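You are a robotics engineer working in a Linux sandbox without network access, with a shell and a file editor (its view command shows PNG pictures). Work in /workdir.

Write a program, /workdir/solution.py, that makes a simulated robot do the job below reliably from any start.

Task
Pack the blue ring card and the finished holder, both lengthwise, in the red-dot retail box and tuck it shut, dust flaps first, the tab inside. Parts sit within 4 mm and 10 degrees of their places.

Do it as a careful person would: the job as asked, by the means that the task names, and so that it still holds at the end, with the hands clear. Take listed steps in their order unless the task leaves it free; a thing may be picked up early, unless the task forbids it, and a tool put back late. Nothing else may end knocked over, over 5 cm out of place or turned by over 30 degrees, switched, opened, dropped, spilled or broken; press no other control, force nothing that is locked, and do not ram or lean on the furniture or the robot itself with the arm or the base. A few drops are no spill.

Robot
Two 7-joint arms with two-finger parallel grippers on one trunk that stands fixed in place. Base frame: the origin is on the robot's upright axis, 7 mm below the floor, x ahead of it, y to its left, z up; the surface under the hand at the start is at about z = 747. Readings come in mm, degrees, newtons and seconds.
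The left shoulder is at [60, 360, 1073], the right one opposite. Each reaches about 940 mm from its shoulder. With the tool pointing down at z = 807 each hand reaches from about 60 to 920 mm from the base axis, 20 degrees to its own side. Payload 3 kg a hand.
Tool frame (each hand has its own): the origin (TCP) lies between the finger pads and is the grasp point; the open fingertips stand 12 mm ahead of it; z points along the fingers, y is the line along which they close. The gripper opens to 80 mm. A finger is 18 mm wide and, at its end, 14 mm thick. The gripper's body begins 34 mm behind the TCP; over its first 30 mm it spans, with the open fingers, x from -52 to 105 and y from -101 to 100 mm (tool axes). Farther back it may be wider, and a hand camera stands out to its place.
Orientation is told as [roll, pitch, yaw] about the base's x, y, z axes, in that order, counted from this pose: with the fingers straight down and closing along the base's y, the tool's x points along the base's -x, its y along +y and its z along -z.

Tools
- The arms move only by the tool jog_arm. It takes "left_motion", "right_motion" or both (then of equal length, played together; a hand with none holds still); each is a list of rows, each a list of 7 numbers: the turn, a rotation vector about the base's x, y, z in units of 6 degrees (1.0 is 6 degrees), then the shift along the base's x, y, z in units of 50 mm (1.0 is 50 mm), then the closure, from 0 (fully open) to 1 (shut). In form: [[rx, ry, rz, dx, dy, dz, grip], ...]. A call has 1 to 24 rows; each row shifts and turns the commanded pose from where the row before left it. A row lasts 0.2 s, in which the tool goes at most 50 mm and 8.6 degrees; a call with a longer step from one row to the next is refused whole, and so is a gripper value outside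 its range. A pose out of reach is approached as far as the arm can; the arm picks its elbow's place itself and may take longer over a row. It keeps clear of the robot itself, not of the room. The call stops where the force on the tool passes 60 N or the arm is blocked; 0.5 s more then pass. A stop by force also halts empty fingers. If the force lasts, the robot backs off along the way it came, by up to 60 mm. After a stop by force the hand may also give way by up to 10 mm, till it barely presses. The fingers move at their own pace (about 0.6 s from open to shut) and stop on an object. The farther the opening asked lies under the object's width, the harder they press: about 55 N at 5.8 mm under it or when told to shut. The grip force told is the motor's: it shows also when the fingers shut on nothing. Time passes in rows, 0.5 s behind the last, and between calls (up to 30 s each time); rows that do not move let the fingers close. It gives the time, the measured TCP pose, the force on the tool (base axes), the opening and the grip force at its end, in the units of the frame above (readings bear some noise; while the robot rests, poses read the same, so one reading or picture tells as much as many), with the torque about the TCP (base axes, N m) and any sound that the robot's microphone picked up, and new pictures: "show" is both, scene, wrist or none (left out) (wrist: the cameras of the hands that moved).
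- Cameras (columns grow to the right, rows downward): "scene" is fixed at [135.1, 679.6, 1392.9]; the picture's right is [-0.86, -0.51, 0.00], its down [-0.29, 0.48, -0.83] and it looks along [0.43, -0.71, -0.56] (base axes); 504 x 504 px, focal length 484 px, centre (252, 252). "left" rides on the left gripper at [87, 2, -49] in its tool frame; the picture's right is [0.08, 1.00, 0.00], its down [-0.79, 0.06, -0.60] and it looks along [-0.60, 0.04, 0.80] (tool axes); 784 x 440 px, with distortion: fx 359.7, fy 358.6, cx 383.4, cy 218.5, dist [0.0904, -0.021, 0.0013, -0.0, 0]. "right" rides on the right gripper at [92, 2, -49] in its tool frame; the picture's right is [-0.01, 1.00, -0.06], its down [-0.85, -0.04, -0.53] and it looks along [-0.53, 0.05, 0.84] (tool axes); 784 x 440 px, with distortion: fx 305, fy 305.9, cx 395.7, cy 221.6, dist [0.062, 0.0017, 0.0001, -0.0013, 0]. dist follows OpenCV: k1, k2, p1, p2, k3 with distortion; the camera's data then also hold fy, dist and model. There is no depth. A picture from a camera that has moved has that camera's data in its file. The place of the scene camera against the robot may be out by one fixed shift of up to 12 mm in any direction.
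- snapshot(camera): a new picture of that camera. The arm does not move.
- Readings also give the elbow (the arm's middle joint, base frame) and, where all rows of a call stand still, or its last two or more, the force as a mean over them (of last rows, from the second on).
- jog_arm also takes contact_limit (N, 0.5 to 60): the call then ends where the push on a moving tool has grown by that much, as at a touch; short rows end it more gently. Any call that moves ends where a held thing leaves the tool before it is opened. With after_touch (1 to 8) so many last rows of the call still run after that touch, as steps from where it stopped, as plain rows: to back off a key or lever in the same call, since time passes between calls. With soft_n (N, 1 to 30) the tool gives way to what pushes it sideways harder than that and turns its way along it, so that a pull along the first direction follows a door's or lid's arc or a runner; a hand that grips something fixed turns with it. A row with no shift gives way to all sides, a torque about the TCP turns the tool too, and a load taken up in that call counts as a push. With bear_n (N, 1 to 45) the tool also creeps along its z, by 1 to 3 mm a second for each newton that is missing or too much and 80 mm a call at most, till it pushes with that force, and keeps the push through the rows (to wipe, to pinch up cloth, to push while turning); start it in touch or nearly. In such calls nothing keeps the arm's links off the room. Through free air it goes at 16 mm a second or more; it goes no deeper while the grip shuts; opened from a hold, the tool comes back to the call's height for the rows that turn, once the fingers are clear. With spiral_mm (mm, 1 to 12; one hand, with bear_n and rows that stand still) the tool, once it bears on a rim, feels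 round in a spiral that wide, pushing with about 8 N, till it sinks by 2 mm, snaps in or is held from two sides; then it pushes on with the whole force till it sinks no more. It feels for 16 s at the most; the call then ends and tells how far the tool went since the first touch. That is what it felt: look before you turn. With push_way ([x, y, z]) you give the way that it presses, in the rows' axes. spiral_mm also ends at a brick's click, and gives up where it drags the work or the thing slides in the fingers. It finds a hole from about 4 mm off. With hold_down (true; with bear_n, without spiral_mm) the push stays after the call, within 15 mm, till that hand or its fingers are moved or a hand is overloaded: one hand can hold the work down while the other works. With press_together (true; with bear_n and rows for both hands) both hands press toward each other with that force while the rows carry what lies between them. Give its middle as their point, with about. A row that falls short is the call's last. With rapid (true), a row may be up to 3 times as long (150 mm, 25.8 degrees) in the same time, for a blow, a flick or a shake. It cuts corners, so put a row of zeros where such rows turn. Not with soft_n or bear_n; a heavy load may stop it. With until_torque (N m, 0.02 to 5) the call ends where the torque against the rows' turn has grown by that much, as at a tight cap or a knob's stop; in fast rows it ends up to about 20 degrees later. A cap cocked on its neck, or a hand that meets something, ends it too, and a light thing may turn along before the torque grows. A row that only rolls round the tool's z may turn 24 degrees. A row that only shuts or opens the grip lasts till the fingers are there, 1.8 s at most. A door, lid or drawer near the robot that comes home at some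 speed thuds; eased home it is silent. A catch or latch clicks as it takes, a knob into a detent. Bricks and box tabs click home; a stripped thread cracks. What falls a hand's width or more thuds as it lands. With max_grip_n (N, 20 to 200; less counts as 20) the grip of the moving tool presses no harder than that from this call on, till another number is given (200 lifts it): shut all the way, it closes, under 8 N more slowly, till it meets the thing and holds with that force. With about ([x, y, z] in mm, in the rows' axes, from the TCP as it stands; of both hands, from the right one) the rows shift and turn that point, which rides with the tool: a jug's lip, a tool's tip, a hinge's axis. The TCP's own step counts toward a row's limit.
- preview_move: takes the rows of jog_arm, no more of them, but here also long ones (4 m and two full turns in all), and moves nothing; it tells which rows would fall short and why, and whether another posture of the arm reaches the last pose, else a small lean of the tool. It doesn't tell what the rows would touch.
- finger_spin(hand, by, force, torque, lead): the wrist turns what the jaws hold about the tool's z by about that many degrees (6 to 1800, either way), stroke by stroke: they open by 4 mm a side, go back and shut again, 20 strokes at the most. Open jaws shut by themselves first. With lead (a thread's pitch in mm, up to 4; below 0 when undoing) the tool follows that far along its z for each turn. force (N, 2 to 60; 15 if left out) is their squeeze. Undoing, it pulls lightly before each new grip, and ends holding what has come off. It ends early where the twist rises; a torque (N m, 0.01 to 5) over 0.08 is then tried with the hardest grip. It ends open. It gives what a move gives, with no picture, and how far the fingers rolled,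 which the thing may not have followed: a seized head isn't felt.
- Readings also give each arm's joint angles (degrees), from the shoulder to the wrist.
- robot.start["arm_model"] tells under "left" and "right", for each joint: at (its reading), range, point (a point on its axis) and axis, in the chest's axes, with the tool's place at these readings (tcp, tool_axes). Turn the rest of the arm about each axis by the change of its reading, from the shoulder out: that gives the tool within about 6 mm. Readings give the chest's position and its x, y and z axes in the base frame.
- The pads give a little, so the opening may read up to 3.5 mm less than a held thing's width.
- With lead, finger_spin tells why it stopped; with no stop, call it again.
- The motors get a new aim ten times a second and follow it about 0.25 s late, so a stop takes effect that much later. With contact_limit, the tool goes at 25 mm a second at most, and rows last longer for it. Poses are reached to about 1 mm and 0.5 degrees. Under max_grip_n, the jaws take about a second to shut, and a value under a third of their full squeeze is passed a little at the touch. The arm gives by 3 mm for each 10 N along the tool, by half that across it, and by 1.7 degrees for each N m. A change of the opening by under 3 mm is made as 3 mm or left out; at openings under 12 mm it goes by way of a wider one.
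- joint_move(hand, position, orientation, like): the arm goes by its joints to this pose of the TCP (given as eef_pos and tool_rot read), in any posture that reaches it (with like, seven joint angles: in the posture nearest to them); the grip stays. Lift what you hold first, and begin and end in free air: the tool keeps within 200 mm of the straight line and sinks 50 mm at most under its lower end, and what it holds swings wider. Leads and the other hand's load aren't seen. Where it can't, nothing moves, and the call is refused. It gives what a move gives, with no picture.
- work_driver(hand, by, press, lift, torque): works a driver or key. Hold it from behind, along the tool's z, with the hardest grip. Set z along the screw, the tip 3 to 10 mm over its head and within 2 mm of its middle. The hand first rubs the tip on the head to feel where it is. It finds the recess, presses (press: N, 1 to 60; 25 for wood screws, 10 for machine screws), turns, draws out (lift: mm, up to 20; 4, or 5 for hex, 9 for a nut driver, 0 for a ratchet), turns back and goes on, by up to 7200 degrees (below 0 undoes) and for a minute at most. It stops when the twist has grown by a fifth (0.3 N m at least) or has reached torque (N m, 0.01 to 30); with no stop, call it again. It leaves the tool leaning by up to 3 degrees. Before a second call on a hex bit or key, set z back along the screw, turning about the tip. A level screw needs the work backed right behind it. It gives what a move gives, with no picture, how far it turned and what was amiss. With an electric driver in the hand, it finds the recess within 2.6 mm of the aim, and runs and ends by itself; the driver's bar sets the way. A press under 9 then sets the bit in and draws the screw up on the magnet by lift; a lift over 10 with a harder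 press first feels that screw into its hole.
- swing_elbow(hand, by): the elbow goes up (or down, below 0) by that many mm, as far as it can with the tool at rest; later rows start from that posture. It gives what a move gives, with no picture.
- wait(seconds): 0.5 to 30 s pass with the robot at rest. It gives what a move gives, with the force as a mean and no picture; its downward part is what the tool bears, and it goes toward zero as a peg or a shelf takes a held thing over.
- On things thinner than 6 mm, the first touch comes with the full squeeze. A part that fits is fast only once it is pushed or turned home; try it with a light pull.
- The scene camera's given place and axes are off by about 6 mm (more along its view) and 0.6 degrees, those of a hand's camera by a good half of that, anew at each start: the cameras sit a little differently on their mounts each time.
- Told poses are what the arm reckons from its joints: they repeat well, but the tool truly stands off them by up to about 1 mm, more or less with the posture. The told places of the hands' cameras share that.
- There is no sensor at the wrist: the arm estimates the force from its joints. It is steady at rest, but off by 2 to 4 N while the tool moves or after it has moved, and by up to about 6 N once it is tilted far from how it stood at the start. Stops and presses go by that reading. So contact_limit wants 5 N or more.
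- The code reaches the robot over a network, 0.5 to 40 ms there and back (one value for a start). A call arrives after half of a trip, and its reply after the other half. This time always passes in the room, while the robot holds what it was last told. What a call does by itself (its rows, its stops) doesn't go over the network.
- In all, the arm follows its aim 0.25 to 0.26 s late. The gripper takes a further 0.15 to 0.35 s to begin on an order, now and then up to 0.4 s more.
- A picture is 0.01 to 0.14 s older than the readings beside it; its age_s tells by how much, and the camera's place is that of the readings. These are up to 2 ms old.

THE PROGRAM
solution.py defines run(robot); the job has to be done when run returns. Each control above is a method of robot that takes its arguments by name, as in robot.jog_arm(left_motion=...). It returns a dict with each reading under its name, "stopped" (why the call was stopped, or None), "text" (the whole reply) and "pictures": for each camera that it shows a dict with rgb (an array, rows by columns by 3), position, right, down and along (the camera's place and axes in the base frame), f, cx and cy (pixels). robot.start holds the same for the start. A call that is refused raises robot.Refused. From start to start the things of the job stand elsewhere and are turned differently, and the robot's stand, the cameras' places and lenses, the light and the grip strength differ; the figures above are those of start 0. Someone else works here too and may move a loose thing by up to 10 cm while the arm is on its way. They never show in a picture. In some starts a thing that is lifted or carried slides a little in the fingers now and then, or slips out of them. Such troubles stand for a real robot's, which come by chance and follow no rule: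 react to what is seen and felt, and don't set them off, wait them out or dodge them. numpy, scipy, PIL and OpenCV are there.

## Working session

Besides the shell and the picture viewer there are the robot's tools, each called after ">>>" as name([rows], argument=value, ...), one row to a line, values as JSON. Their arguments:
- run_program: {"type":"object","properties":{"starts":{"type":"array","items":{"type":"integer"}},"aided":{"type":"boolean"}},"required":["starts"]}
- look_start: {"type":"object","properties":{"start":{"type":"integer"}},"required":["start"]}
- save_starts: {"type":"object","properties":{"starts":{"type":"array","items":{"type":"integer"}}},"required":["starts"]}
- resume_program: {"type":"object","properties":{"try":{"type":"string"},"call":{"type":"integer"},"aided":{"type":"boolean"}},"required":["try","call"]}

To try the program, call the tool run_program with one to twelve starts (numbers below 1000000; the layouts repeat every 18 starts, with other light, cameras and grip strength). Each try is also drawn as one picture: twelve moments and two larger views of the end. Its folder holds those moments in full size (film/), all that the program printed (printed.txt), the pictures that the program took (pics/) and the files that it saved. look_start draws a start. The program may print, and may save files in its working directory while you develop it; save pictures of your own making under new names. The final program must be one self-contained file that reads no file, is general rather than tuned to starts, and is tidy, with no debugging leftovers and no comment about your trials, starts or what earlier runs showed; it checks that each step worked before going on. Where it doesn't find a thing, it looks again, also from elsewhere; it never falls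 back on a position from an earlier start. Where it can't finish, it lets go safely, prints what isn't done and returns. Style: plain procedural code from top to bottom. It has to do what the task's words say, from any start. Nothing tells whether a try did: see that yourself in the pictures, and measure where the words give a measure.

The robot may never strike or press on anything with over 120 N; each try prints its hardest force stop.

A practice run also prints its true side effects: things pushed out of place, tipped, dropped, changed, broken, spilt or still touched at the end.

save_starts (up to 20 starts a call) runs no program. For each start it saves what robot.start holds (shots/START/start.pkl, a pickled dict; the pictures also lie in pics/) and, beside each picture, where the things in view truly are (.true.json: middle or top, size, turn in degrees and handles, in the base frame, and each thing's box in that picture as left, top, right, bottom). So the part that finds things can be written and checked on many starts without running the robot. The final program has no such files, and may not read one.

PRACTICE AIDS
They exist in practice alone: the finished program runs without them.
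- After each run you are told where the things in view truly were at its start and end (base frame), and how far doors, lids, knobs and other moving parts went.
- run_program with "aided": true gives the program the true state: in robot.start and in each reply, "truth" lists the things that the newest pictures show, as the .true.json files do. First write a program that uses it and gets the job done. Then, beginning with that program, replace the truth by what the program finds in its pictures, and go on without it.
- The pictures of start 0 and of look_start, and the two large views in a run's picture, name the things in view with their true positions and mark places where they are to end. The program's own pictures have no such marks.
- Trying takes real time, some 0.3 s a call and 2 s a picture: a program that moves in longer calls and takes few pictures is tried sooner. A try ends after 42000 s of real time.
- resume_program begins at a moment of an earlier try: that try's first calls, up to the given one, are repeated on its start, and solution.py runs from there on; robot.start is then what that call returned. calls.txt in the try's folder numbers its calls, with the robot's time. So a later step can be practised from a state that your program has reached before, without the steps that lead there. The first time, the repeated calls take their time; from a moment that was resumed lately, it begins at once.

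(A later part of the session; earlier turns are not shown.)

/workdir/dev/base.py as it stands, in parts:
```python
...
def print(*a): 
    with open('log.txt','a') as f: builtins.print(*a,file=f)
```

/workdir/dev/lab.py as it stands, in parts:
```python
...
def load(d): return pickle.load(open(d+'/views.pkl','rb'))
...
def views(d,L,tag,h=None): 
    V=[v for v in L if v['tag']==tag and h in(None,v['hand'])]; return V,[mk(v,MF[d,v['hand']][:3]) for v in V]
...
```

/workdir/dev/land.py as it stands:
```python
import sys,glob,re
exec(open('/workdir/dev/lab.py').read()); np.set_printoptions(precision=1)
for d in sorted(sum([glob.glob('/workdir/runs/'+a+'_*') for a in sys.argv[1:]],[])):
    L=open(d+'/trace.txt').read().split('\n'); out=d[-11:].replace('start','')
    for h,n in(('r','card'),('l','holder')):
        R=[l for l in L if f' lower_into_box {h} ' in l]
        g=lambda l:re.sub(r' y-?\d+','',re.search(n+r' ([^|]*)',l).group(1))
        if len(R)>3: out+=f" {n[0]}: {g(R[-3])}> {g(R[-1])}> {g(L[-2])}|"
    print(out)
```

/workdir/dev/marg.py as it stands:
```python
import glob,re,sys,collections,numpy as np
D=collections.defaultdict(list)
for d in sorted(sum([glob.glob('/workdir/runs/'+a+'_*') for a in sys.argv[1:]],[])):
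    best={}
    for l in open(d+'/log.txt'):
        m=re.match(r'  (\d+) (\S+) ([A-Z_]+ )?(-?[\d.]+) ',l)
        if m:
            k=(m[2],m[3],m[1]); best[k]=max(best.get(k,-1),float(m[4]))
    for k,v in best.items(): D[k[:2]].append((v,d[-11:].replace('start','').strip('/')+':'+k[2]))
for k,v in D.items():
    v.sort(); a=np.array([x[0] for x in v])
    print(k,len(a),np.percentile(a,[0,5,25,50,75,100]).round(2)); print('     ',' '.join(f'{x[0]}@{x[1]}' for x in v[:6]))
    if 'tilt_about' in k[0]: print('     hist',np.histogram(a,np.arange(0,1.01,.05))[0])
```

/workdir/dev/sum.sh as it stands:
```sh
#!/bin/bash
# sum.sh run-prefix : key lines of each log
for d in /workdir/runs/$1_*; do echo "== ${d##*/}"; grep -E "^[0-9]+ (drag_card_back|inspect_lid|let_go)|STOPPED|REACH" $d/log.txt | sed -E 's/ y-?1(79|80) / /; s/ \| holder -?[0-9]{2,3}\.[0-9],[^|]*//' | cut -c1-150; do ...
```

>>> run_program(starts=[68,77,78,79,80,81,82,83,84,85,86,87], aided=true)

```text
start 68: the program ran to its end; ended at 422 s after 308 calls; force stops 0; side effects: none; picture: runs/049_start68/film.png
truly, at the start (base frame, mm): ring card middle [446.0, -104.0, 795.0], turned 95.0 degrees; finished holder middle [418.0, 283.0, 770.0], turned 154.0 degrees; red-dot retail box left dust flap middle [520.0, 187.0, 877.0], turned to 92.0 degrees (shut 0.0, open 90.0); red-dot retail box right dust flap middle [534.0, 26.0, 877.0], turned to 92.0 degrees (shut 0.0, open 90.0); red-dot retail box tuck tab middle [541.0, 107.0, 897.0], turned to 20.0 degrees (shut 90.0, open 22.0); red-dot retail box lid middle [540.0, 107.0, 880.0], turned to 100.0 degrees (shut 0.0, open 110.0); red-dot retail box middle [527.0, 106.0, 807.0], turned -85.0 degrees; packing pallet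 middle [487.0, 103.0, 759.0], turned -85.0 degrees; green-sealed box middle [606.0, 619.0, 800.0], turned -95.0 degrees; retail box leaflet middle [785.0, 213.0, 866.0], turned -75.0 degrees; red-sealed box middle [664.0, 612.0, 800.0], turned -95.0 degrees
truly, at the end (base frame, mm): red-dot retail box right dust flap middle [532.0, 35.0, 868.0], turned to 0.9 degrees (shut 0.0, open 90.0); red-dot retail box lid middle [526.0, 107.0, 869.0], turned to -0.0 degrees (shut 0.0, open 110.0); red-dot retail box middle [526.0, 107.0, 807.0], turned -85.0 degrees; retail box leaflet middle [785.0, 213.0, 866.0], turned -75.0 degrees; packing pallet middle [487.0, 103.0, 759.0], turned -85.0 degrees
truly, parts that move: red-dot retail box left dust flap turns from 0 (shut) to 90 (open) degrees: 92 at the start, -0 to 92 on the way, 0.9 at the end; red-dot retail box right dust flap turns from 0 (shut) to 90 (open) degrees: 92 at the start, -0 to 92 on the way, 0.9 at the end; red-dot retail box tuck tab turns from 90 (shut) to 22 (open) degrees: 20 at the start, -0 to 125 on the way, 88.2 at the end; red-dot retail box lid turns from 0 (shut) to 110 (open) degrees: 100 at the start, -0 to 175 on the way, -0 at the end
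The card and the holder are packed, and the box is tucked shut.
Not done: the holder was not seen within 4 mm of its place.

start 77: the program ran to its end; ended at 436 s after 318 calls; force stops 0; side effects: none; picture: runs/049_start77/film.png
truly, at the start (base frame, mm): ring card middle [400.0, -262.0, 805.0], turned 90.0 degrees; finished holder middle [404.0, 107.0, 782.0], turned 6.0 degrees; red-dot retail box left dust flap middle [493.0, 9.0, 884.0], turned to 92.0 degrees (shut 0.0, open 90.0); red-dot retail box tuck tab middle [507.0, -68.0, 903.0], turned to 20.0 degrees (shut 90.0, open 22.0); red-dot retail box right dust flap middle [494.0, -145.0, 884.0], turned to 92.0 degrees (shut 0.0, open 90.0); red-dot retail box lid middle [506.0, -68.0, 887.0], turned to 100.0 degrees (shut 0.0, open 110.0); red-dot retail box middle [493.0, -68.0, 817.0], turned -90.0 degrees; packing pallet middle [455.0, -68.0, 771.0], turned -90.0 degrees; retail box leaflet middle [754.0, -126.0, 879.0], turned -82.0 degrees; green-sealed box middle [573.0, 362.0, 814.0], turned -95.0 degrees
truly, at the end (base frame, mm): red-dot retail box right dust flap middle [493.0, -136.0, 875.0], turned to 0.9 degrees (shut 0.0, open 90.0); red-dot retail box lid middle [493.0, -67.0, 877.0], turned to -0.0 degrees (shut 0.0, open 110.0); red-dot retail box middle [492.0, -67.0, 817.0], turned -90.0 degrees; retail box leaflet middle [754.0, -126.0, 879.0], turned -82.0 degrees; packing pallet middle [455.0, -68.0, 771.0], turned -90.0 degrees
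truly, parts that move: red-dot retail box left dust flap turns from 0 (shut) to 90 (open) degrees: 92 at the start, -0 to 92 on the way, 0.9 at the end; red-dot retail box tuck tab turns from 90 (shut) to 22 (open) degrees: 20 at the start, -0 to 114.5 on the way, 87.8 at the end; red-dot retail box right dust flap turns from 0 (shut) to 90 (open) degrees: 92 at the start, -0 to 92 on the way, 0.9 at the end; red-dot retail box lid turns from 0 (shut) to 110 (open) degrees: 100 at the start, -0 to 175 on the way, -0 at the end; export carton right bottom flap turns from 90 (shut) to 0 (open) degrees: -0 at the start, -0 to -0 on the way, -0 at the end; export carton back bottom flap turns from 90 (shut) to 0 (open) degrees: 0 at the start, 0 to 0 on the way, 0 at the end
The card and the holder are packed, and the box is tucked shut.

start 78: the program ran to its end; ended at 406 s after 306 calls; force stops 0; side effects: none; picture: runs/049_start78/film.png
truly, at the start (base frame, mm): ring card middle [489.0, -219.0, 799.0], turned 94.0 degrees; finished holder middle [481.0, 159.0, 775.0], turned -25.0 degrees; red-dot retail box right dust flap middle [577.0, -97.0, 878.0], turned to 92.0 degrees (shut 0.0, open 90.0); red-dot retail box left dust flap middle [568.0, 58.0, 878.0], turned to 92.0 degrees (shut 0.0, open 90.0); red-dot retail box tuck tab middle [586.0, -19.0, 897.0], turned to 20.0 degrees (shut 90.0, open 22.0); red-dot retail box lid middle [585.0, -19.0, 881.0], turned to 100.0 degrees (shut 0.0, open 110.0); red-dot retail box middle [572.0, -20.0, 811.0], turned -86.0 degrees; green-sealed box middle [622.0, 416.0, 807.0], turned -97.0 degrees; red-sealed box middle [680.0, 407.0, 807.0], turned -97.0 degrees; packing pallet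 middle [534.0, -22.0, 765.0], turned -86.0 degrees; blue-sealed box middle [738.0, 402.0, 807.0], turned -97.0 degrees; ribbed foam stand middle [709.0, 406.0, 757.0], turned -97.0 degrees; orange-sealed box middle [795.0, 393.0, 807.0], turned -97.0 degrees
truly, at the end (base frame, mm): red-dot retail box right dust flap middle [576.0, -89.0, 869.0], turned to 0.8 degrees (shut 0.0, open 90.0); red-dot retail box lid middle [572.0, -20.0, 871.0], turned to -0.0 degrees (shut 0.0, open 110.0); red-dot retail box middle [571.0, -20.0, 811.0], turned -86.0 degrees; packing pallet middle [534.0, -22.0, 765.0], turned -86.0 degrees; retail box leaflet middle [864.0, 37.0, 873.0], turned -92.0 degrees
truly, parts that move: red-dot retail box right dust flap turns from 0 (shut) to 90 (open) degrees: 92 at the start, -0 to 92 on the way, 0.8 at the end; red-dot retail box left dust flap turns from 0 (shut) to 90 (open) degrees: 92 at the start, -0 to 92 on the way, 0.8 at the end; red-dot retail box tuck tab turns from 90 (shut) to 22 (open) degrees: 20 at the start, -0 to 113.2 on the way, 87.8 at the end; red-dot retail box lid turns from 0 (shut) to 110 (open) degrees: 100 at the start, -0 to 175 on the way, -0 at the end
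The card and the holder are packed, and the box is tucked shut.

start 79: the program ran to its end; ended at 403 s after 306 calls; force stops 0; side effects: none; picture: runs/049_start79/film.png
truly, at the start (base frame, mm): ring card middle [440.0, -191.0, 792.0], turned 89.0 degrees; finished holder middle [450.0, 192.0, 771.0], turned -91.0 degrees; red-dot retail box left dust flap middle [542.0, 78.0, 871.0], turned to 92.0 degrees (shut 0.0, open 90.0); red-dot retail box tuck tab middle [553.0, 0.0, 891.0], turned to 20.0 degrees (shut 90.0, open 22.0); red-dot retail box lid middle [553.0, 0.0, 874.0], turned to 100.0 degrees (shut 0.0, open 110.0); red-dot retail box middle [540.0, 0.0, 804.0], turned -91.0 degrees; green-sealed box middle [653.0, 463.0, 801.0], turned -79.0 degrees; packing pallet middle [502.0, 1.0, 758.0], turned -91.0 degrees; red-sealed box middle [710.0, 472.0, 801.0], turned -79.0 degrees; retail box leaflet middle [826.0, 68.0, 866.0], turned -84.0 degrees; blue-sealed box middle [767.0, 484.0, 801.0], turned -79.0 degrees; ribbed foam stand middle [739.0, 479.0, 751.0], turned -79.0 degrees
truly, at the end (base frame, mm): red-dot retail box right dust flap middle [537.0, -69.0, 862.0], turned to 0.9 degrees (shut 0.0, open 90.0); red-dot retail box lid middle [539.0, 0.0, 864.0], turned to -0.0 degrees (shut 0.0, open 110.0); red-dot retail box middle [539.0, 0.0, 804.0], turned -91.0 degrees; packing pallet middle [502.0, 1.0, 758.0], turned -91.0 degrees; retail box leaflet middle [826.0, 68.0, 866.0], turned -84.0 degrees
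truly, parts that move: red-dot retail box left dust flap turns from 0 (shut) to 90 (open) degrees: 92 at the start, -0 to 92 on the way, 0.9 at the end; red-dot retail box tuck tab turns from 90 (shut) to 22 (open) degrees: 20 at the start, -0 to 120.6 on the way, 87.8 at the end; red-dot retail box lid turns from 0 (shut) to 110 (open) degrees: 100 at the start, -0 to 175 on the way, -0 at the end; red-dot retail box right dust flap turns from 0 (shut) to 90 (open) degrees: 92 at the start, 0.5 to 92 on the way, 0.9 at the end
The card and the holder are packed, and the box is tucked shut.

start 80: the program ran to its end; ended at 414 s after 306 calls; force stops 0; side effects: none; picture: runs/049_start80/film.png
truly, at the start (base frame, mm): ring card middle [485.0, -307.0, 793.0], turned 84.0 degrees; finished holder middle [524.0, 84.0, 768.0], turned -1.0 degrees; red-dot retail box right dust flap middle [597.0, -195.0, 876.0], turned to 92.0 degrees (shut 0.0, open 90.0); red-dot retail box tuck tab middle [619.0, -115.0, 897.0], turned to 20.0 degrees (shut 90.0, open 22.0); red-dot retail box lid middle [618.0, -115.0, 879.0], turned to 100.0 degrees (shut 0.0, open 110.0); red-dot retail box left dust flap middle [613.0, -33.0, 876.0], turned to 92.0 degrees (shut 0.0, open 90.0); red-dot retail box middle [604.0, -114.0, 805.0], turned -96.0 degrees; packing pallet middle [565.0, -110.0, 757.0], turned -96.0 degrees
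truly, at the end (base frame, mm): red-dot retail box lid middle [604.0, -114.0, 868.0], turned to -0.0 degrees (shut 0.0, open 110.0); red-dot retail box middle [603.0, -114.0, 805.0], turned -96.0 degrees; retail box leaflet middle [844.0, -183.0, 864.0], turned -97.0 degrees; packing pallet middle [565.0, -110.0, 757.0], turned -96.0 degrees
truly, parts that move: red-dot retail box right dust flap turns from 0 (shut) to 90 (open) degrees: 92 at the start, -0 to 92 on the way, 0.8 at the end; red-dot retail box tuck tab turns from 90 (shut) to 22 (open) degrees: 20 at the start, -0 to 114.6 on the way, 87.9 at the end; red-dot retail box lid turns from 0 (shut) to 110 (open) degrees: 100 at the start, -0 to 175 on the way, -0 at the end; red-dot retail box left dust flap turns from 0 (shut) to 90 (open) degrees: 92 at the start, -0 to 92 on the way, 0.8 at the end
The card and the holder are packed, and the box is tucked shut.

start 81: the program ran to its end; ended at 414 s after 306 calls; force stops 0; side effects: none; picture: runs/049_start81/film.png
truly, at the start (base frame, mm): ring card middle [415.0, -178.0, 794.0], turned 88.0 degrees; finished holder middle [438.0, 194.0, 773.0], turned -90.0 degrees; red-dot retail box left dust flap middle [533.0, 83.0, 873.0], turned to 92.0 degrees (shut 0.0, open 90.0); red-dot retail box tuck tab middle [547.0, 6.0, 892.0], turned to 20.0 degrees (shut 90.0, open 22.0); red-dot retail box right dust flap middle [534.0, -71.0, 873.0], turned to 92.0 degrees (shut 0.0, open 90.0); red-dot retail box lid middle [546.0, 6.0, 875.0], turned to 100.0 degrees (shut 0.0, open 110.0); red-dot retail box middle [533.0, 6.0, 806.0], turned -90.0 degrees; green-sealed box middle [634.0, 381.0, 803.0], turned -37.0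 degrees; packing pallet middle [496.0, 6.0, 760.0], turned -90.0 degrees; red-sealed box middle [671.0, 426.0, 803.0], turned -37.0 degrees
truly, at the end (base frame, mm): red-dot retail box right dust flap middle [533.0, -63.0, 864.0], turned to 0.9 degrees (shut 0.0, open 90.0); red-dot retail box lid middle [533.0, 5.0, 865.0], turned to -0.0 degrees (shut 0.0, open 110.0); red-dot retail box middle [532.0, 5.0, 806.0], turned -90.0 degrees; packing pallet middle [496.0, 6.0, 760.0], turned -90.0 degrees; retail box leaflet middle [832.0, -35.0, 868.0], turned -83.0 degrees; green-sealed box middle [634.0, 381.0, 803.0], turned -37.0 degrees
truly, parts that move: red-dot retail box left dust flap turns from 0 (shut) to 90 (open) degrees: 92 at the start, 0.1 to 92 on the way, 0.9 at the end; red-dot retail box tuck tab turns from 90 (shut) to 22 (open) degrees: 20 at the start, -0 to 112.8 on the way, 87.9 at the end; red-dot retail box right dust flap turns from 0 (shut) to 90 (open) degrees: 92 at the start, -0 to 92 on the way, 0.9 at the end; red-dot retail box lid turns from 0 (shut) to 110 (open) degrees: 100 at the start, -0 to 175 on the way, -0 at the end
The card and the holder are packed, and the box is tucked shut.

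start 82: the program ran to its end; ended at 410 s after 306 calls; force stops 0; side effects: none; picture: runs/049_start82/film.png
truly, at the start (base frame, mm): ring card middle [444.0, -207.0, 807.0], turned 93.0 degrees; finished holder middle [432.0, 168.0, 784.0], turned -15.0 degrees; red-dot retail box right dust flap middle [536.0, -83.0, 889.0], turned to 92.0 degrees (shut 0.0, open 90.0); red-dot retail box left dust flap middle [529.0, 77.0, 889.0], turned to 92.0 degrees (shut 0.0, open 90.0); red-dot retail box tuck tab middle [546.0, -2.0, 909.0], turned to 20.0 degrees (shut 90.0, open 22.0); red-dot retail box lid middle [545.0, -3.0, 892.0], turned to 100.0 degrees (shut 0.0, open 110.0); red-dot retail box middle [532.0, -3.0, 820.0], turned -87.0 degrees; retail box leaflet middle [800.0, 32.0, 880.0], turned -77.0 degrees; packing pallet middle [493.0, -5.0, 772.0], turned -87.0 degrees; red-sealed box middle [676.0, 496.0, 814.0], turned -99.0 degrees; green-sealed box middle [619.0, 508.0, 814.0], turned -99.0 degrees; blue-sealed box middle [733.0, 489.0, 814.0], turned -99.0 degrees
truly, at the end (base frame, mm): red-dot retail box right dust flap middle [535.0, -74.0, 880.0], turned to 0.9 degrees (shut 0.0, open 90.0); red-dot retail box lid middle [532.0, -3.0, 881.0], turned to -0.0 degrees (shut 0.0, open 110.0); red-dot retail box middle [531.0, -3.0, 820.0], turned -87.0 degrees; retail box leaflet middle [800.0, 32.0, 880.0], turned -77.0 degrees; packing pallet middle [493.0, -5.0, 772.0], turned -87.0 degrees
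truly, parts that move: red-dot retail box right dust flap turns from 0 (shut) to 90 (open) degrees: 92 at the start, -0 to 92 on the way, 0.9 at the end; red-dot retail box left dust flap turns from 0 (shut) to 90 (open) degrees: 92 at the start, -0 to 92 on the way, 0.9 at the end; red-dot retail box tuck tab turns from 90 (shut) to 22 (open) degrees: 20 at the start, -0 to 120.2 on the way, 87.9 at the end; red-dot retail box lid turns from 0 (shut) to 110 (open) degrees: 100 at the start, -0 to 175 on the way, -0 at the end
The card and the holder are packed, and the box is tucked shut.

start 83: the program ran to its end; ended at 416 s after 307 calls; force stops 0; side effects: none; picture: runs/049_start83/film.png
truly, at the start (base frame, mm): ring card middle [492.0, -160.0, 807.0], turned 91.0 degrees; finished holder middle [475.0, 210.0, 785.0], turned 36.0 degrees; red-dot retail box right dust flap middle [585.0, -44.0, 885.0], turned to 92.0 degrees (shut 0.0, open 90.0); red-dot retail box left dust flap middle [583.0, 108.0, 885.0], turned to 92.0 degrees (shut 0.0, open 90.0); red-dot retail box tuck tab middle [597.0, 32.0, 904.0], turned to 20.0 degrees (shut 90.0, open 22.0); red-dot retail box lid middle [596.0, 32.0, 888.0], turned to 100.0 degrees (shut 0.0, open 110.0); green-sealed box middle [650.0, 449.0, 816.0], turned -98.0 degrees; red-sealed box middle [706.0, 440.0, 816.0], turned -98.0 degrees; red-dot retail box middle [583.0, 32.0, 819.0], turned -89.0 degrees; blue-sealed box middle [764.0, 434.0, 816.0], turned -98.0 degrees; packing pallet middle [546.0, 32.0, 774.0], turned -89.0 degrees; ribbed foam stand middle [735.0, 438.0, 766.0], turned -98.0 degrees; orange-sealed box middle [821.0, 424.0, 816.0], turned -98.0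 degrees
truly, at the end (base frame, mm): red-dot retail box right dust flap middle [584.0, -36.0, 877.0], turned to 0.8 degrees (shut 0.0, open 90.0); red-dot retail box lid middle [583.0, 32.0, 878.0], turned to -0.0 degrees (shut 0.0, open 110.0); red-dot retail box middle [583.0, 32.0, 819.0], turned -89.0 degrees; packing pallet middle [546.0, 32.0, 774.0], turned -89.0 degrees; retail box leaflet middle [875.0, 31.0, 882.0], turned -80.0 degrees
truly, parts that move: red-dot retail box right dust flap turns from 0 (shut) to 90 (open) degrees: 92 at the start, -0 to 92 on the way, 0.8 at the end; red-dot retail box left dust flap turns from 0 (shut) to 90 (open) degrees: 92 at the start, -0 to 92 on the way, 0.8 at the end; red-dot retail box tuck tab turns from 90 (shut) to 22 (open) degrees: 20 at the start, -0 to 113.8 on the way, 87.8 at the end; red-dot retail box lid turns from 0 (shut) to 110 (open) degrees: 100 at the start, -0 to 175 on the way, -0 at the end
The card and the holder are packed, and the box is tucked shut.

start 84: the program ran to its end; ended at 438 s after 319 calls; force stops 0; side effects: none; picture: runs/049_start84/film.png
truly, at the start (base frame, mm): ring card middle [394.0, -194.0, 792.0], turned 92.0 degrees; finished holder middle [395.0, 196.0, 768.0], turned 162.0 degrees; red-dot retail box right dust flap middle [489.0, -69.0, 875.0], turned to 92.0 degrees (shut 0.0, open 90.0); red-dot retail box left dust flap middle [483.0, 93.0, 875.0], turned to 92.0 degrees (shut 0.0, open 90.0); red-dot retail box tuck tab middle [499.0, 13.0, 895.0], turned to 20.0 degrees (shut 90.0, open 22.0); red-dot retail box lid middle [499.0, 13.0, 878.0], turned to 100.0 degrees (shut 0.0, open 110.0); red-sealed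 box middle [617.0, 445.0, 798.0], turned -91.0 degrees; blue-sealed box middle [675.0, 446.0, 798.0], turned -91.0 degrees; green-sealed box middle [559.0, 448.0, 798.0], turned -91.0 degrees; orange-sealed box middle [733.0, 442.0, 798.0], turned -91.0 degrees; retail box leaflet middle [753.0, 39.0, 864.0], turned -92.0 degrees; ribbed foam stand middle [646.0, 446.0, 748.0], turned -91.0 degrees; red-dot retail box middle [485.0, 12.0, 805.0], turned -88.0 degrees; packing pallet middle [446.0, 11.0, 757.0], turned -88.0 degrees
truly, at the end (base frame, mm): red-dot retail box right dust flap middle [487.0, -59.0, 866.0], turned to 0.9 degrees (shut 0.0, open 90.0); red-dot retail box lid middle [485.0, 13.0, 867.0], turned to -0.0 degrees (shut 0.0, open 110.0); red-dot retail box middle [484.0, 13.0, 805.0], turned -88.0 degrees; retail box leaflet middle [753.0, 39.0, 864.0], turned -92.0 degrees; packing pallet middle [446.0, 11.0, 757.0], turned -88.0 degrees
truly, parts that move: red-dot retail box right dust flap turns from 0 (shut) to 90 (open) degrees: 92 at the start, -0 to 92 on the way, 0.9 at the end; red-dot retail box left dust flap turns from 0 (shut) to 90 (open) degrees: 92 at the start, -0 to 92 on the way, 0.9 at the end; red-dot retail box tuck tab turns from 90 (shut) to 22 (open) degrees: 20 at the start, -0 to 118.7 on the way, 87.9 at the end; red-dot retail box lid turns from 0 (shut) to 110 (open) degrees: 100 at the start, -0 to 175 on the way, -0 at the end
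The card and the holder are packed, and the box is tucked shut.

start 85: the program ran to its end; ended at 426 s after 313 calls; force stops 0; side effects: none; picture: runs/049_start85/film.png
truly, at the start (base frame, mm): ring card middle [514.0, -159.0, 793.0], turned 93.0 degrees; finished holder middle [473.0, 236.0, 770.0], turned -172.0 degrees; red-dot retail box left dust flap middle [595.0, 116.0, 872.0], turned to 92.0 degrees (shut 0.0, open 90.0); red-dot retail box right dust flap middle [603.0, -38.0, 872.0], turned to 92.0 degrees (shut 0.0, open 90.0); red-dot retail box tuck tab middle [612.0, 39.0, 891.0], turned to 20.0 degrees (shut 90.0, open 22.0); red-dot retail box lid middle [611.0, 39.0, 874.0], turned to 100.0 degrees (shut 0.0, open 110.0); red-dot retail box middle [599.0, 39.0, 805.0], turned -87.0 degrees; packing pallet middle [561.0, 37.0, 759.0], turned -87.0 degrees; green-sealed box middle [631.0, 544.0, 801.0], turned -102.0 degrees; red-sealed box middle [688.0, 530.0, 801.0], turned -102.0 degrees; retail box leaflet middle [892.0, 47.0, 867.0], turned -83.0 degrees; blue-sealed box middle [745.0, 520.0, 801.0], turned -102.0 degrees; orange-sealed box middle [801.0, 506.0, 801.0], turned -102.0 degrees; ribbed foam stand middle [716.0, 526.0, 751.0], turned -102.0 degrees
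truly, at the end (base frame, mm): red-dot retail box right dust flap middle [603.0, -29.0, 863.0], turned to 0.9 degrees (shut 0.0, open 90.0); red-dot retail box lid middle [600.0, 40.0, 864.0], turned to -0.0 degrees (shut 0.0, open 110.0); red-dot retail box middle [599.0, 40.0, 805.0], turned -87.0 degrees; packing pallet middle [562.0, 37.0, 759.0], turned -87.0 degrees; retail box leaflet middle [892.0, 47.0, 867.0], turned -83.0 degrees
truly, parts that move: red-dot retail box left dust flap turns from 0 (shut) to 90 (open) degrees: 92 at the start, -0 to 92 on the way, 0.9 at the end; red-dot retail box right dust flap turns from 0 (shut) to 90 (open) degrees: 92 at the start, -0 to 92 on the way, 0.9 at the end; red-dot retail box tuck tab turns from 90 (shut) to 22 (open) degrees: 20 at the start, -0 to 120.2 on the way, 87.8 at the end; red-dot retail box lid turns from 0 (shut) to 110 (open) degrees: 100 at the start, -0 to 175 on the way, -0 at the end
The card and the holder are packed, and the box is tucked shut.
Not done: the holder was not seen within 4 mm of its place.

start 86: the program ran to its end; ended at 439 s after 320 calls; force stops 0; side effects: none; picture: runs/049_start86/film.png
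truly, at the start (base frame, mm): ring card middle [446.0, -104.0, 795.0], turned 95.0 degrees; finished holder middle [418.0, 282.0, 770.0], turned 154.0 degrees; red-dot retail box right dust flap middle [534.0, 25.0, 877.0], turned to 92.0 degrees (shut 0.0, open 90.0); red-dot retail box tuck tab middle [541.0, 107.0, 897.0], turned to 20.0 degrees (shut 90.0, open 22.0); red-dot retail box lid middle [540.0, 107.0, 880.0], turned to 100.0 degrees (shut 0.0, open 110.0); red-dot retail box left dust flap middle [520.0, 186.0, 877.0], turned to 92.0 degrees (shut 0.0, open 90.0); red-dot retail box middle [527.0, 106.0, 807.0], turned -85.0 degrees; packing pallet middle [487.0, 102.0, 759.0], turned -85.0 degrees; retail box leaflet middle [785.0, 213.0, 866.0], turned -75.0 degrees
truly, at the end (base frame, mm): red-dot retail box right dust flap middle [533.0, 34.0, 868.0], turned to 0.9 degrees (shut 0.0, open 90.0); red-dot retail box lid middle [527.0, 106.0, 869.0], turned to -0.0 degrees (shut 0.0, open 110.0); red-dot retail box middle [526.0, 106.0, 807.0], turned -85.0 degrees; packing pallet middle [487.0, 102.0, 759.0], turned -85.0 degrees; retail box leaflet middle [785.0, 213.0, 866.0], turned -75.0 degrees
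truly, parts that move: red-dot retail box right dust flap turns from 0 (shut) to 90 (open) degrees: 92 at the start, -0 to 92 on the way, 0.9 at the end; red-dot retail box tuck tab turns from 90 (shut) to 22 (open) degrees: 20 at the start, -0 to 123.7 on the way, 87.9 at the end; red-dot retail box lid turns from 0 (shut) to 110 (open) degrees: 100 at the start, -0 to 175 on the way, -0 at the end; red-dot retail box left dust flap turns from 0 (shut) to 90 (open) degrees: 92 at the start, -0 to 92 on the way, 0.9 at the end
The card and the holder are packed, and the box is tucked shut.

start 87: the program ran to its end; ended at 427 s after 324 calls; force stops 0; side effects: none; picture: runs/049_start87/film.png
truly, at the start (base frame, mm): ring card middle [369.0, -146.0, 803.0], turned 89.0 degrees; finished holder middle [377.0, 232.0, 783.0], turned -91.0 degrees; red-dot retail box right dust flap middle [465.0, -33.0, 881.0], turned to 92.0 degrees (shut 0.0, open 90.0); red-dot retail box left dust flap middle [468.0, 120.0, 881.0], turned to 92.0 degrees (shut 0.0, open 90.0); red-dot retail box tuck tab middle [480.0, 43.0, 900.0], turned to 20.0 degrees (shut 90.0, open 22.0); red-dot retail box lid middle [479.0, 43.0, 884.0], turned to 100.0 degrees (shut 0.0, open 110.0); red-sealed box middle [591.0, 519.0, 812.0], turned -124.0 degrees; blue-sealed box middle [640.0, 488.0, 812.0], turned -124.0 degrees; orange-sealed box middle [687.0, 454.0, 812.0], turned -124.0 degrees; green-sealed box middle [544.0, 553.0, 812.0], turned -124.0 degrees; ribbed foam stand middle [616.0, 504.0, 763.0], turned -124.0 degrees; red-dot retail box middle [466.0, 43.0, 815.0], turned -91.0 degrees; retail box leaflet middle [720.0, 114.0, 878.0], turned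 -92.0 degrees; packing pallet middle [429.0, 44.0, 770.0], turned -91.0 degrees
truly, at the end (base frame, mm): red-dot retail box lid middle [466.0, 43.0, 874.0], turned to -0.0 degrees (shut 0.0, open 110.0); red-dot retail box middle [466.0, 43.0, 815.0], turned -91.0 degrees; retail box leaflet middle [720.0, 114.0, 878.0], turned -92.0 degrees; packing pallet middle [429.0, 44.0, 770.0], turned -91.0 degrees
truly, parts that move: red-dot retail box right dust flap turns from 0 (shut) to 90 (open) degrees: 92 at the start, -0 to 92 on the way, 0.8 at the end; red-dot retail box left dust flap turns from 0 (shut) to 90 (open) degrees: 92 at the start, -0 to 92 on the way, 0.8 at the end; red-dot retail box tuck tab turns from 90 (shut) to 22 (open) degrees: 20 at the start, -0 to 119.6 on the way, 87.8 at the end; red-dot retail box lid turns from 0 (shut) to 110 (open) degrees: 100 at the start, -0 to 175 on the way, -0 at the end
The card and the holder are packed, and the box is tucked shut.
```

```bash
cd /workdir && python dev/land.py 049 | cut -c1-220; dev/sum.sh 049 | grep -v -E "inspect_lid|let_go|==" | cut -c1-220 | head -60; python dev/marg.py 049 | grep -v '^  ' | tail -3; for d in runs/049_*; do grep release_box $d/trace.txt | sed -E 's/.*\] ([0-9.]+) \[ *(-?[0-9.]+).*box (t[0-9]) \| card ([-0-9.]+),[^ ]* (t[0-9]+).*/\2N \3 c\4\5;/' | head -6 | tr '\n' ' '; echo; done
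```

```text
049_68 c: 6.1,0.5,46 t0 h0 > 6.1,0.5,-9 t0 h0 > -0.9,1.1,-10 t9 h-1 | h: -1.7,3.2,60 t90 h7 > -2.4,7.2,-34 t90 h8 > -4.4,7.4,-34 t96 h8 |
049_77 c: 7.0,-0.1,45 t0 h1 > 0.0,0.0,-9 t9 h-0 > 7.0,-1.0,-9 t0 h-0 | h: -1.0,1.0,66 t90 h10 > -1.0,0.0,-32 t91 h7 > 0.0,0.0,-32 t90 h7 |
049_78 c: 7.0,0.6,44 t0 h0 > 5.9,-1.3,-9 t1 h0 > 8.0,-0.5,-9 t0 h0 | h: -1.9,1.1,53 t90 h10 > -2.2,-2.9,-33 t91 h8 > -2.1,-1.9,-33 t91 h8 |
049_79 c: 5.0,1.1,45 t0 h0 > 4.0,1.1,-9 t1 h-1 > 7.0,1.2,-9 t0 h-1 | h: -3.0,1.9,55 t89 h11 > -3.0,0.9,-32 t91 h7 > -4.0,0.9,-32 t91 h7 |
049_80 c: 7.1,-0.3,46 t1 h1 > 7.0,0.7,-9 t0 h0 > 7.0,0.7,-9 t0 h0 | h: -0.2,2.0,58 t90 h9 > -1.2,1.9,-33 t91 h7 > -0.2,2.0,-33 t90 h7 |
049_81 c: 7.0,0.0,43 t0 h-0 > 6.0,3.0,-9 t1 h-0 > 9.0,3.0,-9 t0 h-0 | h: 0.0,1.0,54 t90 h10 > -2.0,1.0,-32 t91 h7 > -2.0,1.0,-32 t90 h7 |
049_82 c: 7.0,-0.4,44 t0 h-0 > 7.0,-0.4,-10 t0 h-0 > 8.0,-0.4,-10 t0 h-0 | h: -0.9,1.0,57 t90 h10 > -1.0,0.1,-33 t91 h8 > 0.1,1.0,-33 t90 h8 |
049_83 c: 6.0,-0.0,45 t0 h1 > 6.0,-1.0,-9 t0 h-0 > 6.0,-0.1,-9 t0 h-0 | h: -1.0,0.0,55 t90 h11 > -5.0,2.0,-32 t97 h7 > -2.0,2.0,-32 t90 h7 |
049_84 c: 7.0,-0.3,45 t1 h2 > -1.0,1.0,-10 t8 h-1 > 6.1,2.8,-10 t0 h0 | h: -2.0,1.1,56 t90 h11 > -2.0,0.1,-34 t91 h9 > -2.0,1.1,-34 t91 h9 |
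049_85 c: 6.0,0.7,45 t0 h-0 > 6.0,0.7,-9 t0 h1 > 7.1,1.6,-9 t0 h1 | h: -1.8,3.1,52 t90 h3 > -4.6,7.2,-32 t97 h8 > -0.6,7.0,-33 t90 h8 |
049_86 c: 7.0,-0.6,45 t0 h-1 > -1.1,-0.9,-10 t9 h-1 > 7.1,0.4,-9 t0 h0 | h: -1.0,0.1,56 t90 h13 > -1.1,-0.9,-34 t91 h8 > -1.1,-0.9,-34 t91 h8 |
049_87 c: 7.0,0.1,44 t0 h1 > 6.1,-2.9,-9 t0 h-0 > 7.1,-2.9,-9 t0 h-0 | h: -0.0,1.0,53 t90 h12 > -5.0,-1.1,-31 t98 h7 > -1.0,-0.0,-32 t90 h7 |
204 drag_card_back 7.1 box t0 | card 7.0,-0.1,-9 t0 h-0| L91 R91 lid 139 tab 12
REACH 226 ['fold_flap'] ['row 3 (row 3: the arm is stretched; short by 4.0 mm and 0.0 degrees)']
204 drag_card_back 4.5 box t0 | card 5.1,2.8,-10 t0 h0| L91 R91 lid 137 tab 12
205 drag_card_back 7.4 box t0 | card 7.1,0.4,-9 t0 h0| L92 R92 lid 139 tab 11
('tilt_about_hinge<fold_flap', 'FLAP ') 12 [0.68 0.68 0.71 0.73 0.96 0.99]
('tilt_about_hinge<inspect_lid', 'TAB_TIP ') 37 [0.4  0.43 0.48 0.52 0.99 1.  ]
('tilt_about_hinge<inspect_lid', 'LID ') 25 [0.48 0.89 0.94 0.98 1.   1.  ]
-10.N t5 c6.2t6; -4.9N t4 c7.1t5; -3.N t3 c7.1t4; -1.7N t1 c0.1t8; -2.8N t0 c-0.9t9; -2.8N t0 c-0.9t9; 
-10.2N t5 c6.0t5; -1.5N t3 c7.0t4; -1.1N t3 c7.0t4; -0.7N t0 c7.0t0; -0.4N t0 c7.0t0; -1.1N t0 c7.0t0; 
-10.2N t5 c6.0t5; -2.4N t3 c8.0t3; -2.6N t2 c7.0t2; -2.3N t0 c8.0t0; -2.5N t0 c8.0t0; -2.3N t0 c8.0t0; 
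-9.2N t4 c6.0t5; -2.5N t3 c7.0t3; -1.1N t2 c7.0t2; -1.7N t0 c7.0t0; -1.6N t0 c7.0t0; -2.3N t0 c7.0t0; 
-9.6N t5 c7.1t5; -2.1N t3 c8.0t4; -1.3N t3 c8.0t4; -0.2N t0 c7.0t0; -0.5N t0 c7.0t0; -0.6N t0 c7.0t0; 
-6.3N t4 c7.0t4; 1.2N t2 c7.0t2; 1.9N t1 c8.0t1; 1.6N t0 c9.0t0; 0.9N t0 c9.0t0; 1.2N t0 c9.0t0; 
-8.N t5 c7.0t5; 0.N t3 c8.0t3; 0.5N t3 c8.0t3; 0.3N t0 c8.0t0; 0.8N t0 c8.0t0; 0.8N t0 c8.0t0; 
-5.5N t5 c6.0t5; 1.4N t3 c6.0t4; 1.7N t2 c6.0t2; 3.N t0 c6.0t0; 2.1N t0 c6.0t0; 2.1N t0 c6.0t0; 
-11.8N t5 c6.1t7; -0.8N t3 c6.1t5; -1.6N t3 c6.1t5; -2.5N t0 c5.1t0; -0.6N t0 c6.1t0; -0.7N t0 c6.1t0; 
-6.6N t5 c7.1t5; -0.8N t3 c7.1t3; -0.2N t2 c7.1t2; -2.N t0 c7.1t0; -0.7N t0 c7.1t0; -0.7N t0 c7.1t0; 
-7.2N t5 c7.1t5; 1.3N t3 c7.1t3; 1.N t3 c7.1t4; 0.9N t0 c7.1t0; 1.5N t0 c7.1t0; 1.4N t0 c7.1t0; 
-9.5N t5 c7.1t5; -3.2N t3 c8.1t3; -3.N t2 c7.1t2; -2.3N t0 c7.1t0; -3.4N t0 c7.1t0; -3.4N t0 c7.1t0; 
```

```bash
cd /workdir; for s in 68 85; do grep -E "(lower_into_box|bring_over_box|pick) l " runs/049_start$s/trace.txt | tail -9 | sed 's/#.*//; s/| card[^|]*//' | cut -c1-150; grep "measure_held<" runs/049_start$s/log.txt | tail -1; done; grep -E "release_box|steady" runs/049_start68/trace.txt | sed 's/#.*//' | cut -c1-170; python - <<'EOF'
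import pickle
L=pickle.load(open('/workdir/runs/049_start68/views.pkl','rb'))
T=L[-1]['truth']
for k in('ring card','red-dot retail box lid','red-dot retail box'): print(T[k])
EOF
```

```text
191 234.3 pick l [385.2 299.5 798.6] [  0.1   0.1 -26. ] 4.8 [ 2.3 -0.5  2.8] box t0 | holder -91.8,186.9,-37 t89 y-121 h8 | L92 R92 lid 140 tab 11   
192 235.4 lower_into_box l [384.5 299.7 838.5] [  0.    0.1 -26. ] 4.8 [ 0.4 -0.1  1.2] box t0 | holder -91.8,186.9,3 t89 y-121 h8 | L92 R92 lid 140 t
193 241.7 bring_over_box l [529.   71.2 962.4] [ 0.1  0.9 95.1] 4.8 [1.6 0.  0.6] box t0 | holder 0.2,2.0,127 t89 y0 h9 | L92 R92 lid 140 tab 11   
199 251.5 lower_into_box l [528.6  71.1 954.1] [-0.2  1.5 95. ] 4.8 [ 0.1 -2.9  1.5] box t0 | holder 0.1,1.0,118 t90 y0 h11 | L92 R92 lid 140 tab 11  
200 254.1 lower_into_box l [529.   71.4 906.1] [-0.2  1.5 95. ] 4.8 [ 0.6 -0.6 -0.7] box t0 | holder 0.2,2.0,70 t90 y0 h12 | L92 R92 lid 140 tab 11   
201 255.6 lower_into_box l [529.4  70.7 893.6] [-0.3  1.  95. ] 4.8 [ 1.2 -3.3  6. ] box t0 | holder 0.3,3.0,61 t90 y0 h1 | L92 R92 lid 140 tab 11   
202 256.5 lower_into_box l [527.5  70.6 890.5] [ 0.   1.8 95.1] 4.8 [-0.5 -2.4  7.8] box t0 | holder -1.7,3.2,60 t90 y0 h7 | L92 R92 lid 140 tab 11   
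203 259.1 lower_into_box l [527.4  70.6 890.1] [ 0.   1.9 95.1] 12.8 [-0.1 -3.4  1.9] box t0 | holder -2.4,7.2,-34 t90 y0 h8 | L91 R91 lid 140 tab 12 
204 260.5 lower_into_box l [527.3  71.2 933.1] [ 0.2  2.3 95.1] 12.8 [ 1.2 -0.2  0.1] box t0 | holder -2.4,7.2,-34 t90 y0 h8 | L91 R91 lid 140 tab 12 
  198 measure_held<bring_over_box 0.90 [-0.2  1.9 63.5] [-3.6  0.1 -0.1] s-0.2 0.1s
192 239.9 pick l [438.1 232.  797.6] [   0.2    0.  -173. ] 4.8 [-1.5  0.8 -1.4] box t0 | holder -115.7,204.2,-35 t91 y-86 h8 | L91 R91 lid 139 tab 12
193 241.0 lower_into_box l [438.  232.3 837.3] [   0.1    0.  -173. ] 4.8 [-1.5 -0.2 -0.7] box t0 | holder -115.7,204.2,5 t90 y-86 h8 | L91 R91 lid 13
194 245.2 bring_over_box l [600.1   4.7 958.3] [  0.   -1.1 -87.3] 4.8 [-1.1  0.9 -0.1] box t0 | holder 0.0,0.0,125 t90 y0 h10 | L91 R91 lid 139 tab 1
199 253.4 lower_into_box l [600.7   5.5 950.5] [  0.2  -1.5 -87.4] 4.8 [-1.6  0.8 -0.5] box t0 | holder 1.0,0.9,117 t90 y0 h10 | L91 R91 lid 139 tab 1
200 255.9 lower_into_box l [600.7   6.1 901.9] [  0.2  -1.5 -87.4] 4.8 [-1.7  0.3 -0.7] box t0 | holder 1.1,1.9,68 t90 y0 h11 | L91 R91 lid 139 tab 12
201 257.5 lower_into_box l [600.4   5.2 890.8] [  0.3  -0.7 -87.4] 4.8 [-2.3 -1.6  5.6] box t0 | holder 0.1,2.0,59 t90 y0 h2 | L91 R91 lid 139 tab 12 
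202 258.4 lower_into_box l [598.3   6.8 883.2] [  0.   -2.1 -86.9] 4.8 [-0.8 -0.4 -0.3] box t0 | holder -1.8,3.1,52 t90 y0 h3 | L91 R91 lid 139 tab 12
203 260.5 lower_into_box l [598.3   6.8 883.3] [  0.   -2.1 -86.9] 12.7 [-0.8 -0.4  0.2] box t0 | holder -4.6,7.2,-32 t97 y1 h8 | L91 R91 lid 149 tab 
204 261.8 lower_into_box l [597.9   6.8 928. ] [  0.   -2.1 -86.9] 12.7 [-0.5 -0.2 -0.2] box t0 | holder -4.6,7.2,-32 t97 y1 h8 | L91 R91 lid 139 tab 
  198 measure_held<bring_over_box 0.89 [ 0.8 -0.7 65.2] [-4.1  0.  -0.3] s0.0 0.1s
241 319.7 steady_box r [537.6 -34.5 928.2] [ -0.5 -60.1  95.5] 45.1 [-2.4  5.  -0.2] box t0 | card 6.2,1.5,-9 t0 y-179 h0 | holder -2.4,7.2,-34 t91 y0 h8 | L41 R40 lid 13
242 320.7 steady_box r [535.2  -9.2 863.2] [ -0.5 -60.   95.6] 45.1 [-2.5  3.2  0.7] box t0 | card 6.2,1.5,-9 t0 y-179 h0 | holder -2.4,7.2,-34 t91 y0 h8 | L41 R40 lid 13
243 322.4 steady_box r [532.6  27.  844.2] [ -0.4 -59.9  95.4] 45.1 [-1.3  2.4  0.7] box t0 | card 6.2,1.5,-9 t0 y-179 h0 | holder -2.4,7.2,-34 t91 y0 h8 | L41 R40 lid 13
244 323.3 steady_box r [532.5  26.9 844.3] [ -0.4 -60.   95.4] 45.1 [-1.3  2.4  0.7] box t0 | card 6.2,1.5,-9 t0 y-179 h0 | holder -2.4,7.2,-34 t91 y0 h8 | L41 R40 lid 13
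245 325.2 steady_box r [533.3  26.5 844.2] [  0.6 -60.1  94.5] 25.9 [-1.3  3.1  0.6] box t0 | card 6.2,1.5,-9 t0 y-179 h0 | holder -2.4,7.2,-34 t91 y0 h8 | L41 R40 lid 13
246 326.0 steady_box r [540.5  27.3 844. ] [ 10.9 -59.8  85.8] 26.2 [-5.9  4.   1.2] box t4 | card 6.2,1.5,-10 t5 y-179 h0 | holder -3.4,7.3,-34 t83 y0 h8 | L41 R40 lid 1
247 329.1 steady_box r [537.4  27.3 844.5] [  4.7 -60.2  91.3] 25.9 [-1.2  3.4  0.5] box t3 | card 7.1,1.4,-9 t3 y-179 h0 | holder -3.4,7.3,-33 t87 y0 h9 | L41 R40 lid 13
298 395.5 release_box r [542.6  27.8 845.1] [ 13.3 -59.4  84. ] 26.6 [-10.    3.5   4.1] box t5 | card 6.2,1.5,-10 t6 y-180 h0 | holder -3.4,7.3,-34 t81 y0 h8 | L1 R1 lid
299 397.1 release_box r [542.1  27.8 844.7] [ 13.2 -59.3  83.9] 29.4 [-4.9  3.   1.3] box t4 | card 7.1,1.4,-10 t5 y-180 h0 | holder -2.4,7.2,-34 t81 y0 h8 | L1 R1 lid 0 
300 402.4 release_box r [540.5  27.6 845.1] [  8.9 -60.1  87.7] 29.4 [-3.   3.1  0.2] box t3 | card 7.1,1.4,-9 t4 y-180 h0 | holder -1.4,7.1,-33 t82 y0 h9 | L1 R1 lid -0 
301 407.7 release_box r [536.1  27.9 844.8] [  3.7 -60.   92.1] 29.4 [-1.7  3.   0.2] box t1 | card 0.1,1.0,-10 t8 y-180 h0 | holder -4.4,7.4,-33 t95 y-1 h8 | L1 R1 lid -
302 410.5 release_box r [533.1  28.1 844.7] [  0.6 -60.1  94.8] 29.4 [-2.8  3.6  1.1] box t0 | card -0.9,1.1,-10 t9 y-180 h-1 | holder -4.4,7.4,-34 t96 y-1 h8 | L1 R1 lid
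303 412.2 release_box r [533.1  28.1 844.7] [  0.6 -60.1  94.8] 45.4 [-2.8  3.6  1.1] box t0 | card -0.9,1.1,-10 t9 y-180 h-1 | holder -4.4,7.4,-34 t96 y-1 h8 | L1 R1 lid
304 414.3 release_box r [538.5 -33.6 927.9] [  0.6 -60.1  94.8] 45.4 [-2.5  2.3  0.3] box t0 | card -0.9,1.1,-10 t9 y-180 h-1 | holder -4.4,7.4,-34 t96 y-1 h8 | L1 R1 lid
{'name': 'ring card', 'centre': [534.0, 109.0, 798.0], 'size': [154.0, 5.0, 99.0], 'yaw': 96.0, 'tilt': 2, 'foot_top_z': [748.0, 847.0]}
{'name': 'red-dot retail box lid', 'centre': [531.0, 107.0, 870.0], 'handles': [[523.0, 106.0, 870.0]], 'moves': 'turns', 'axis': [-0.09, 1.0, 0.0], 'pivot': [542.0, 108.0, 869.0], 'now': -0.0, 'shut_open': [0.0, 110.0]}
{'name': 'red-dot retail box', 'centre': [528.0, 107.0, 807.0], 'size': [163.0, 25.0, 123.0], 'yaw': -85.0, 'tilt': 2, 'foot_top_z': [745.0, 869.0]}
```

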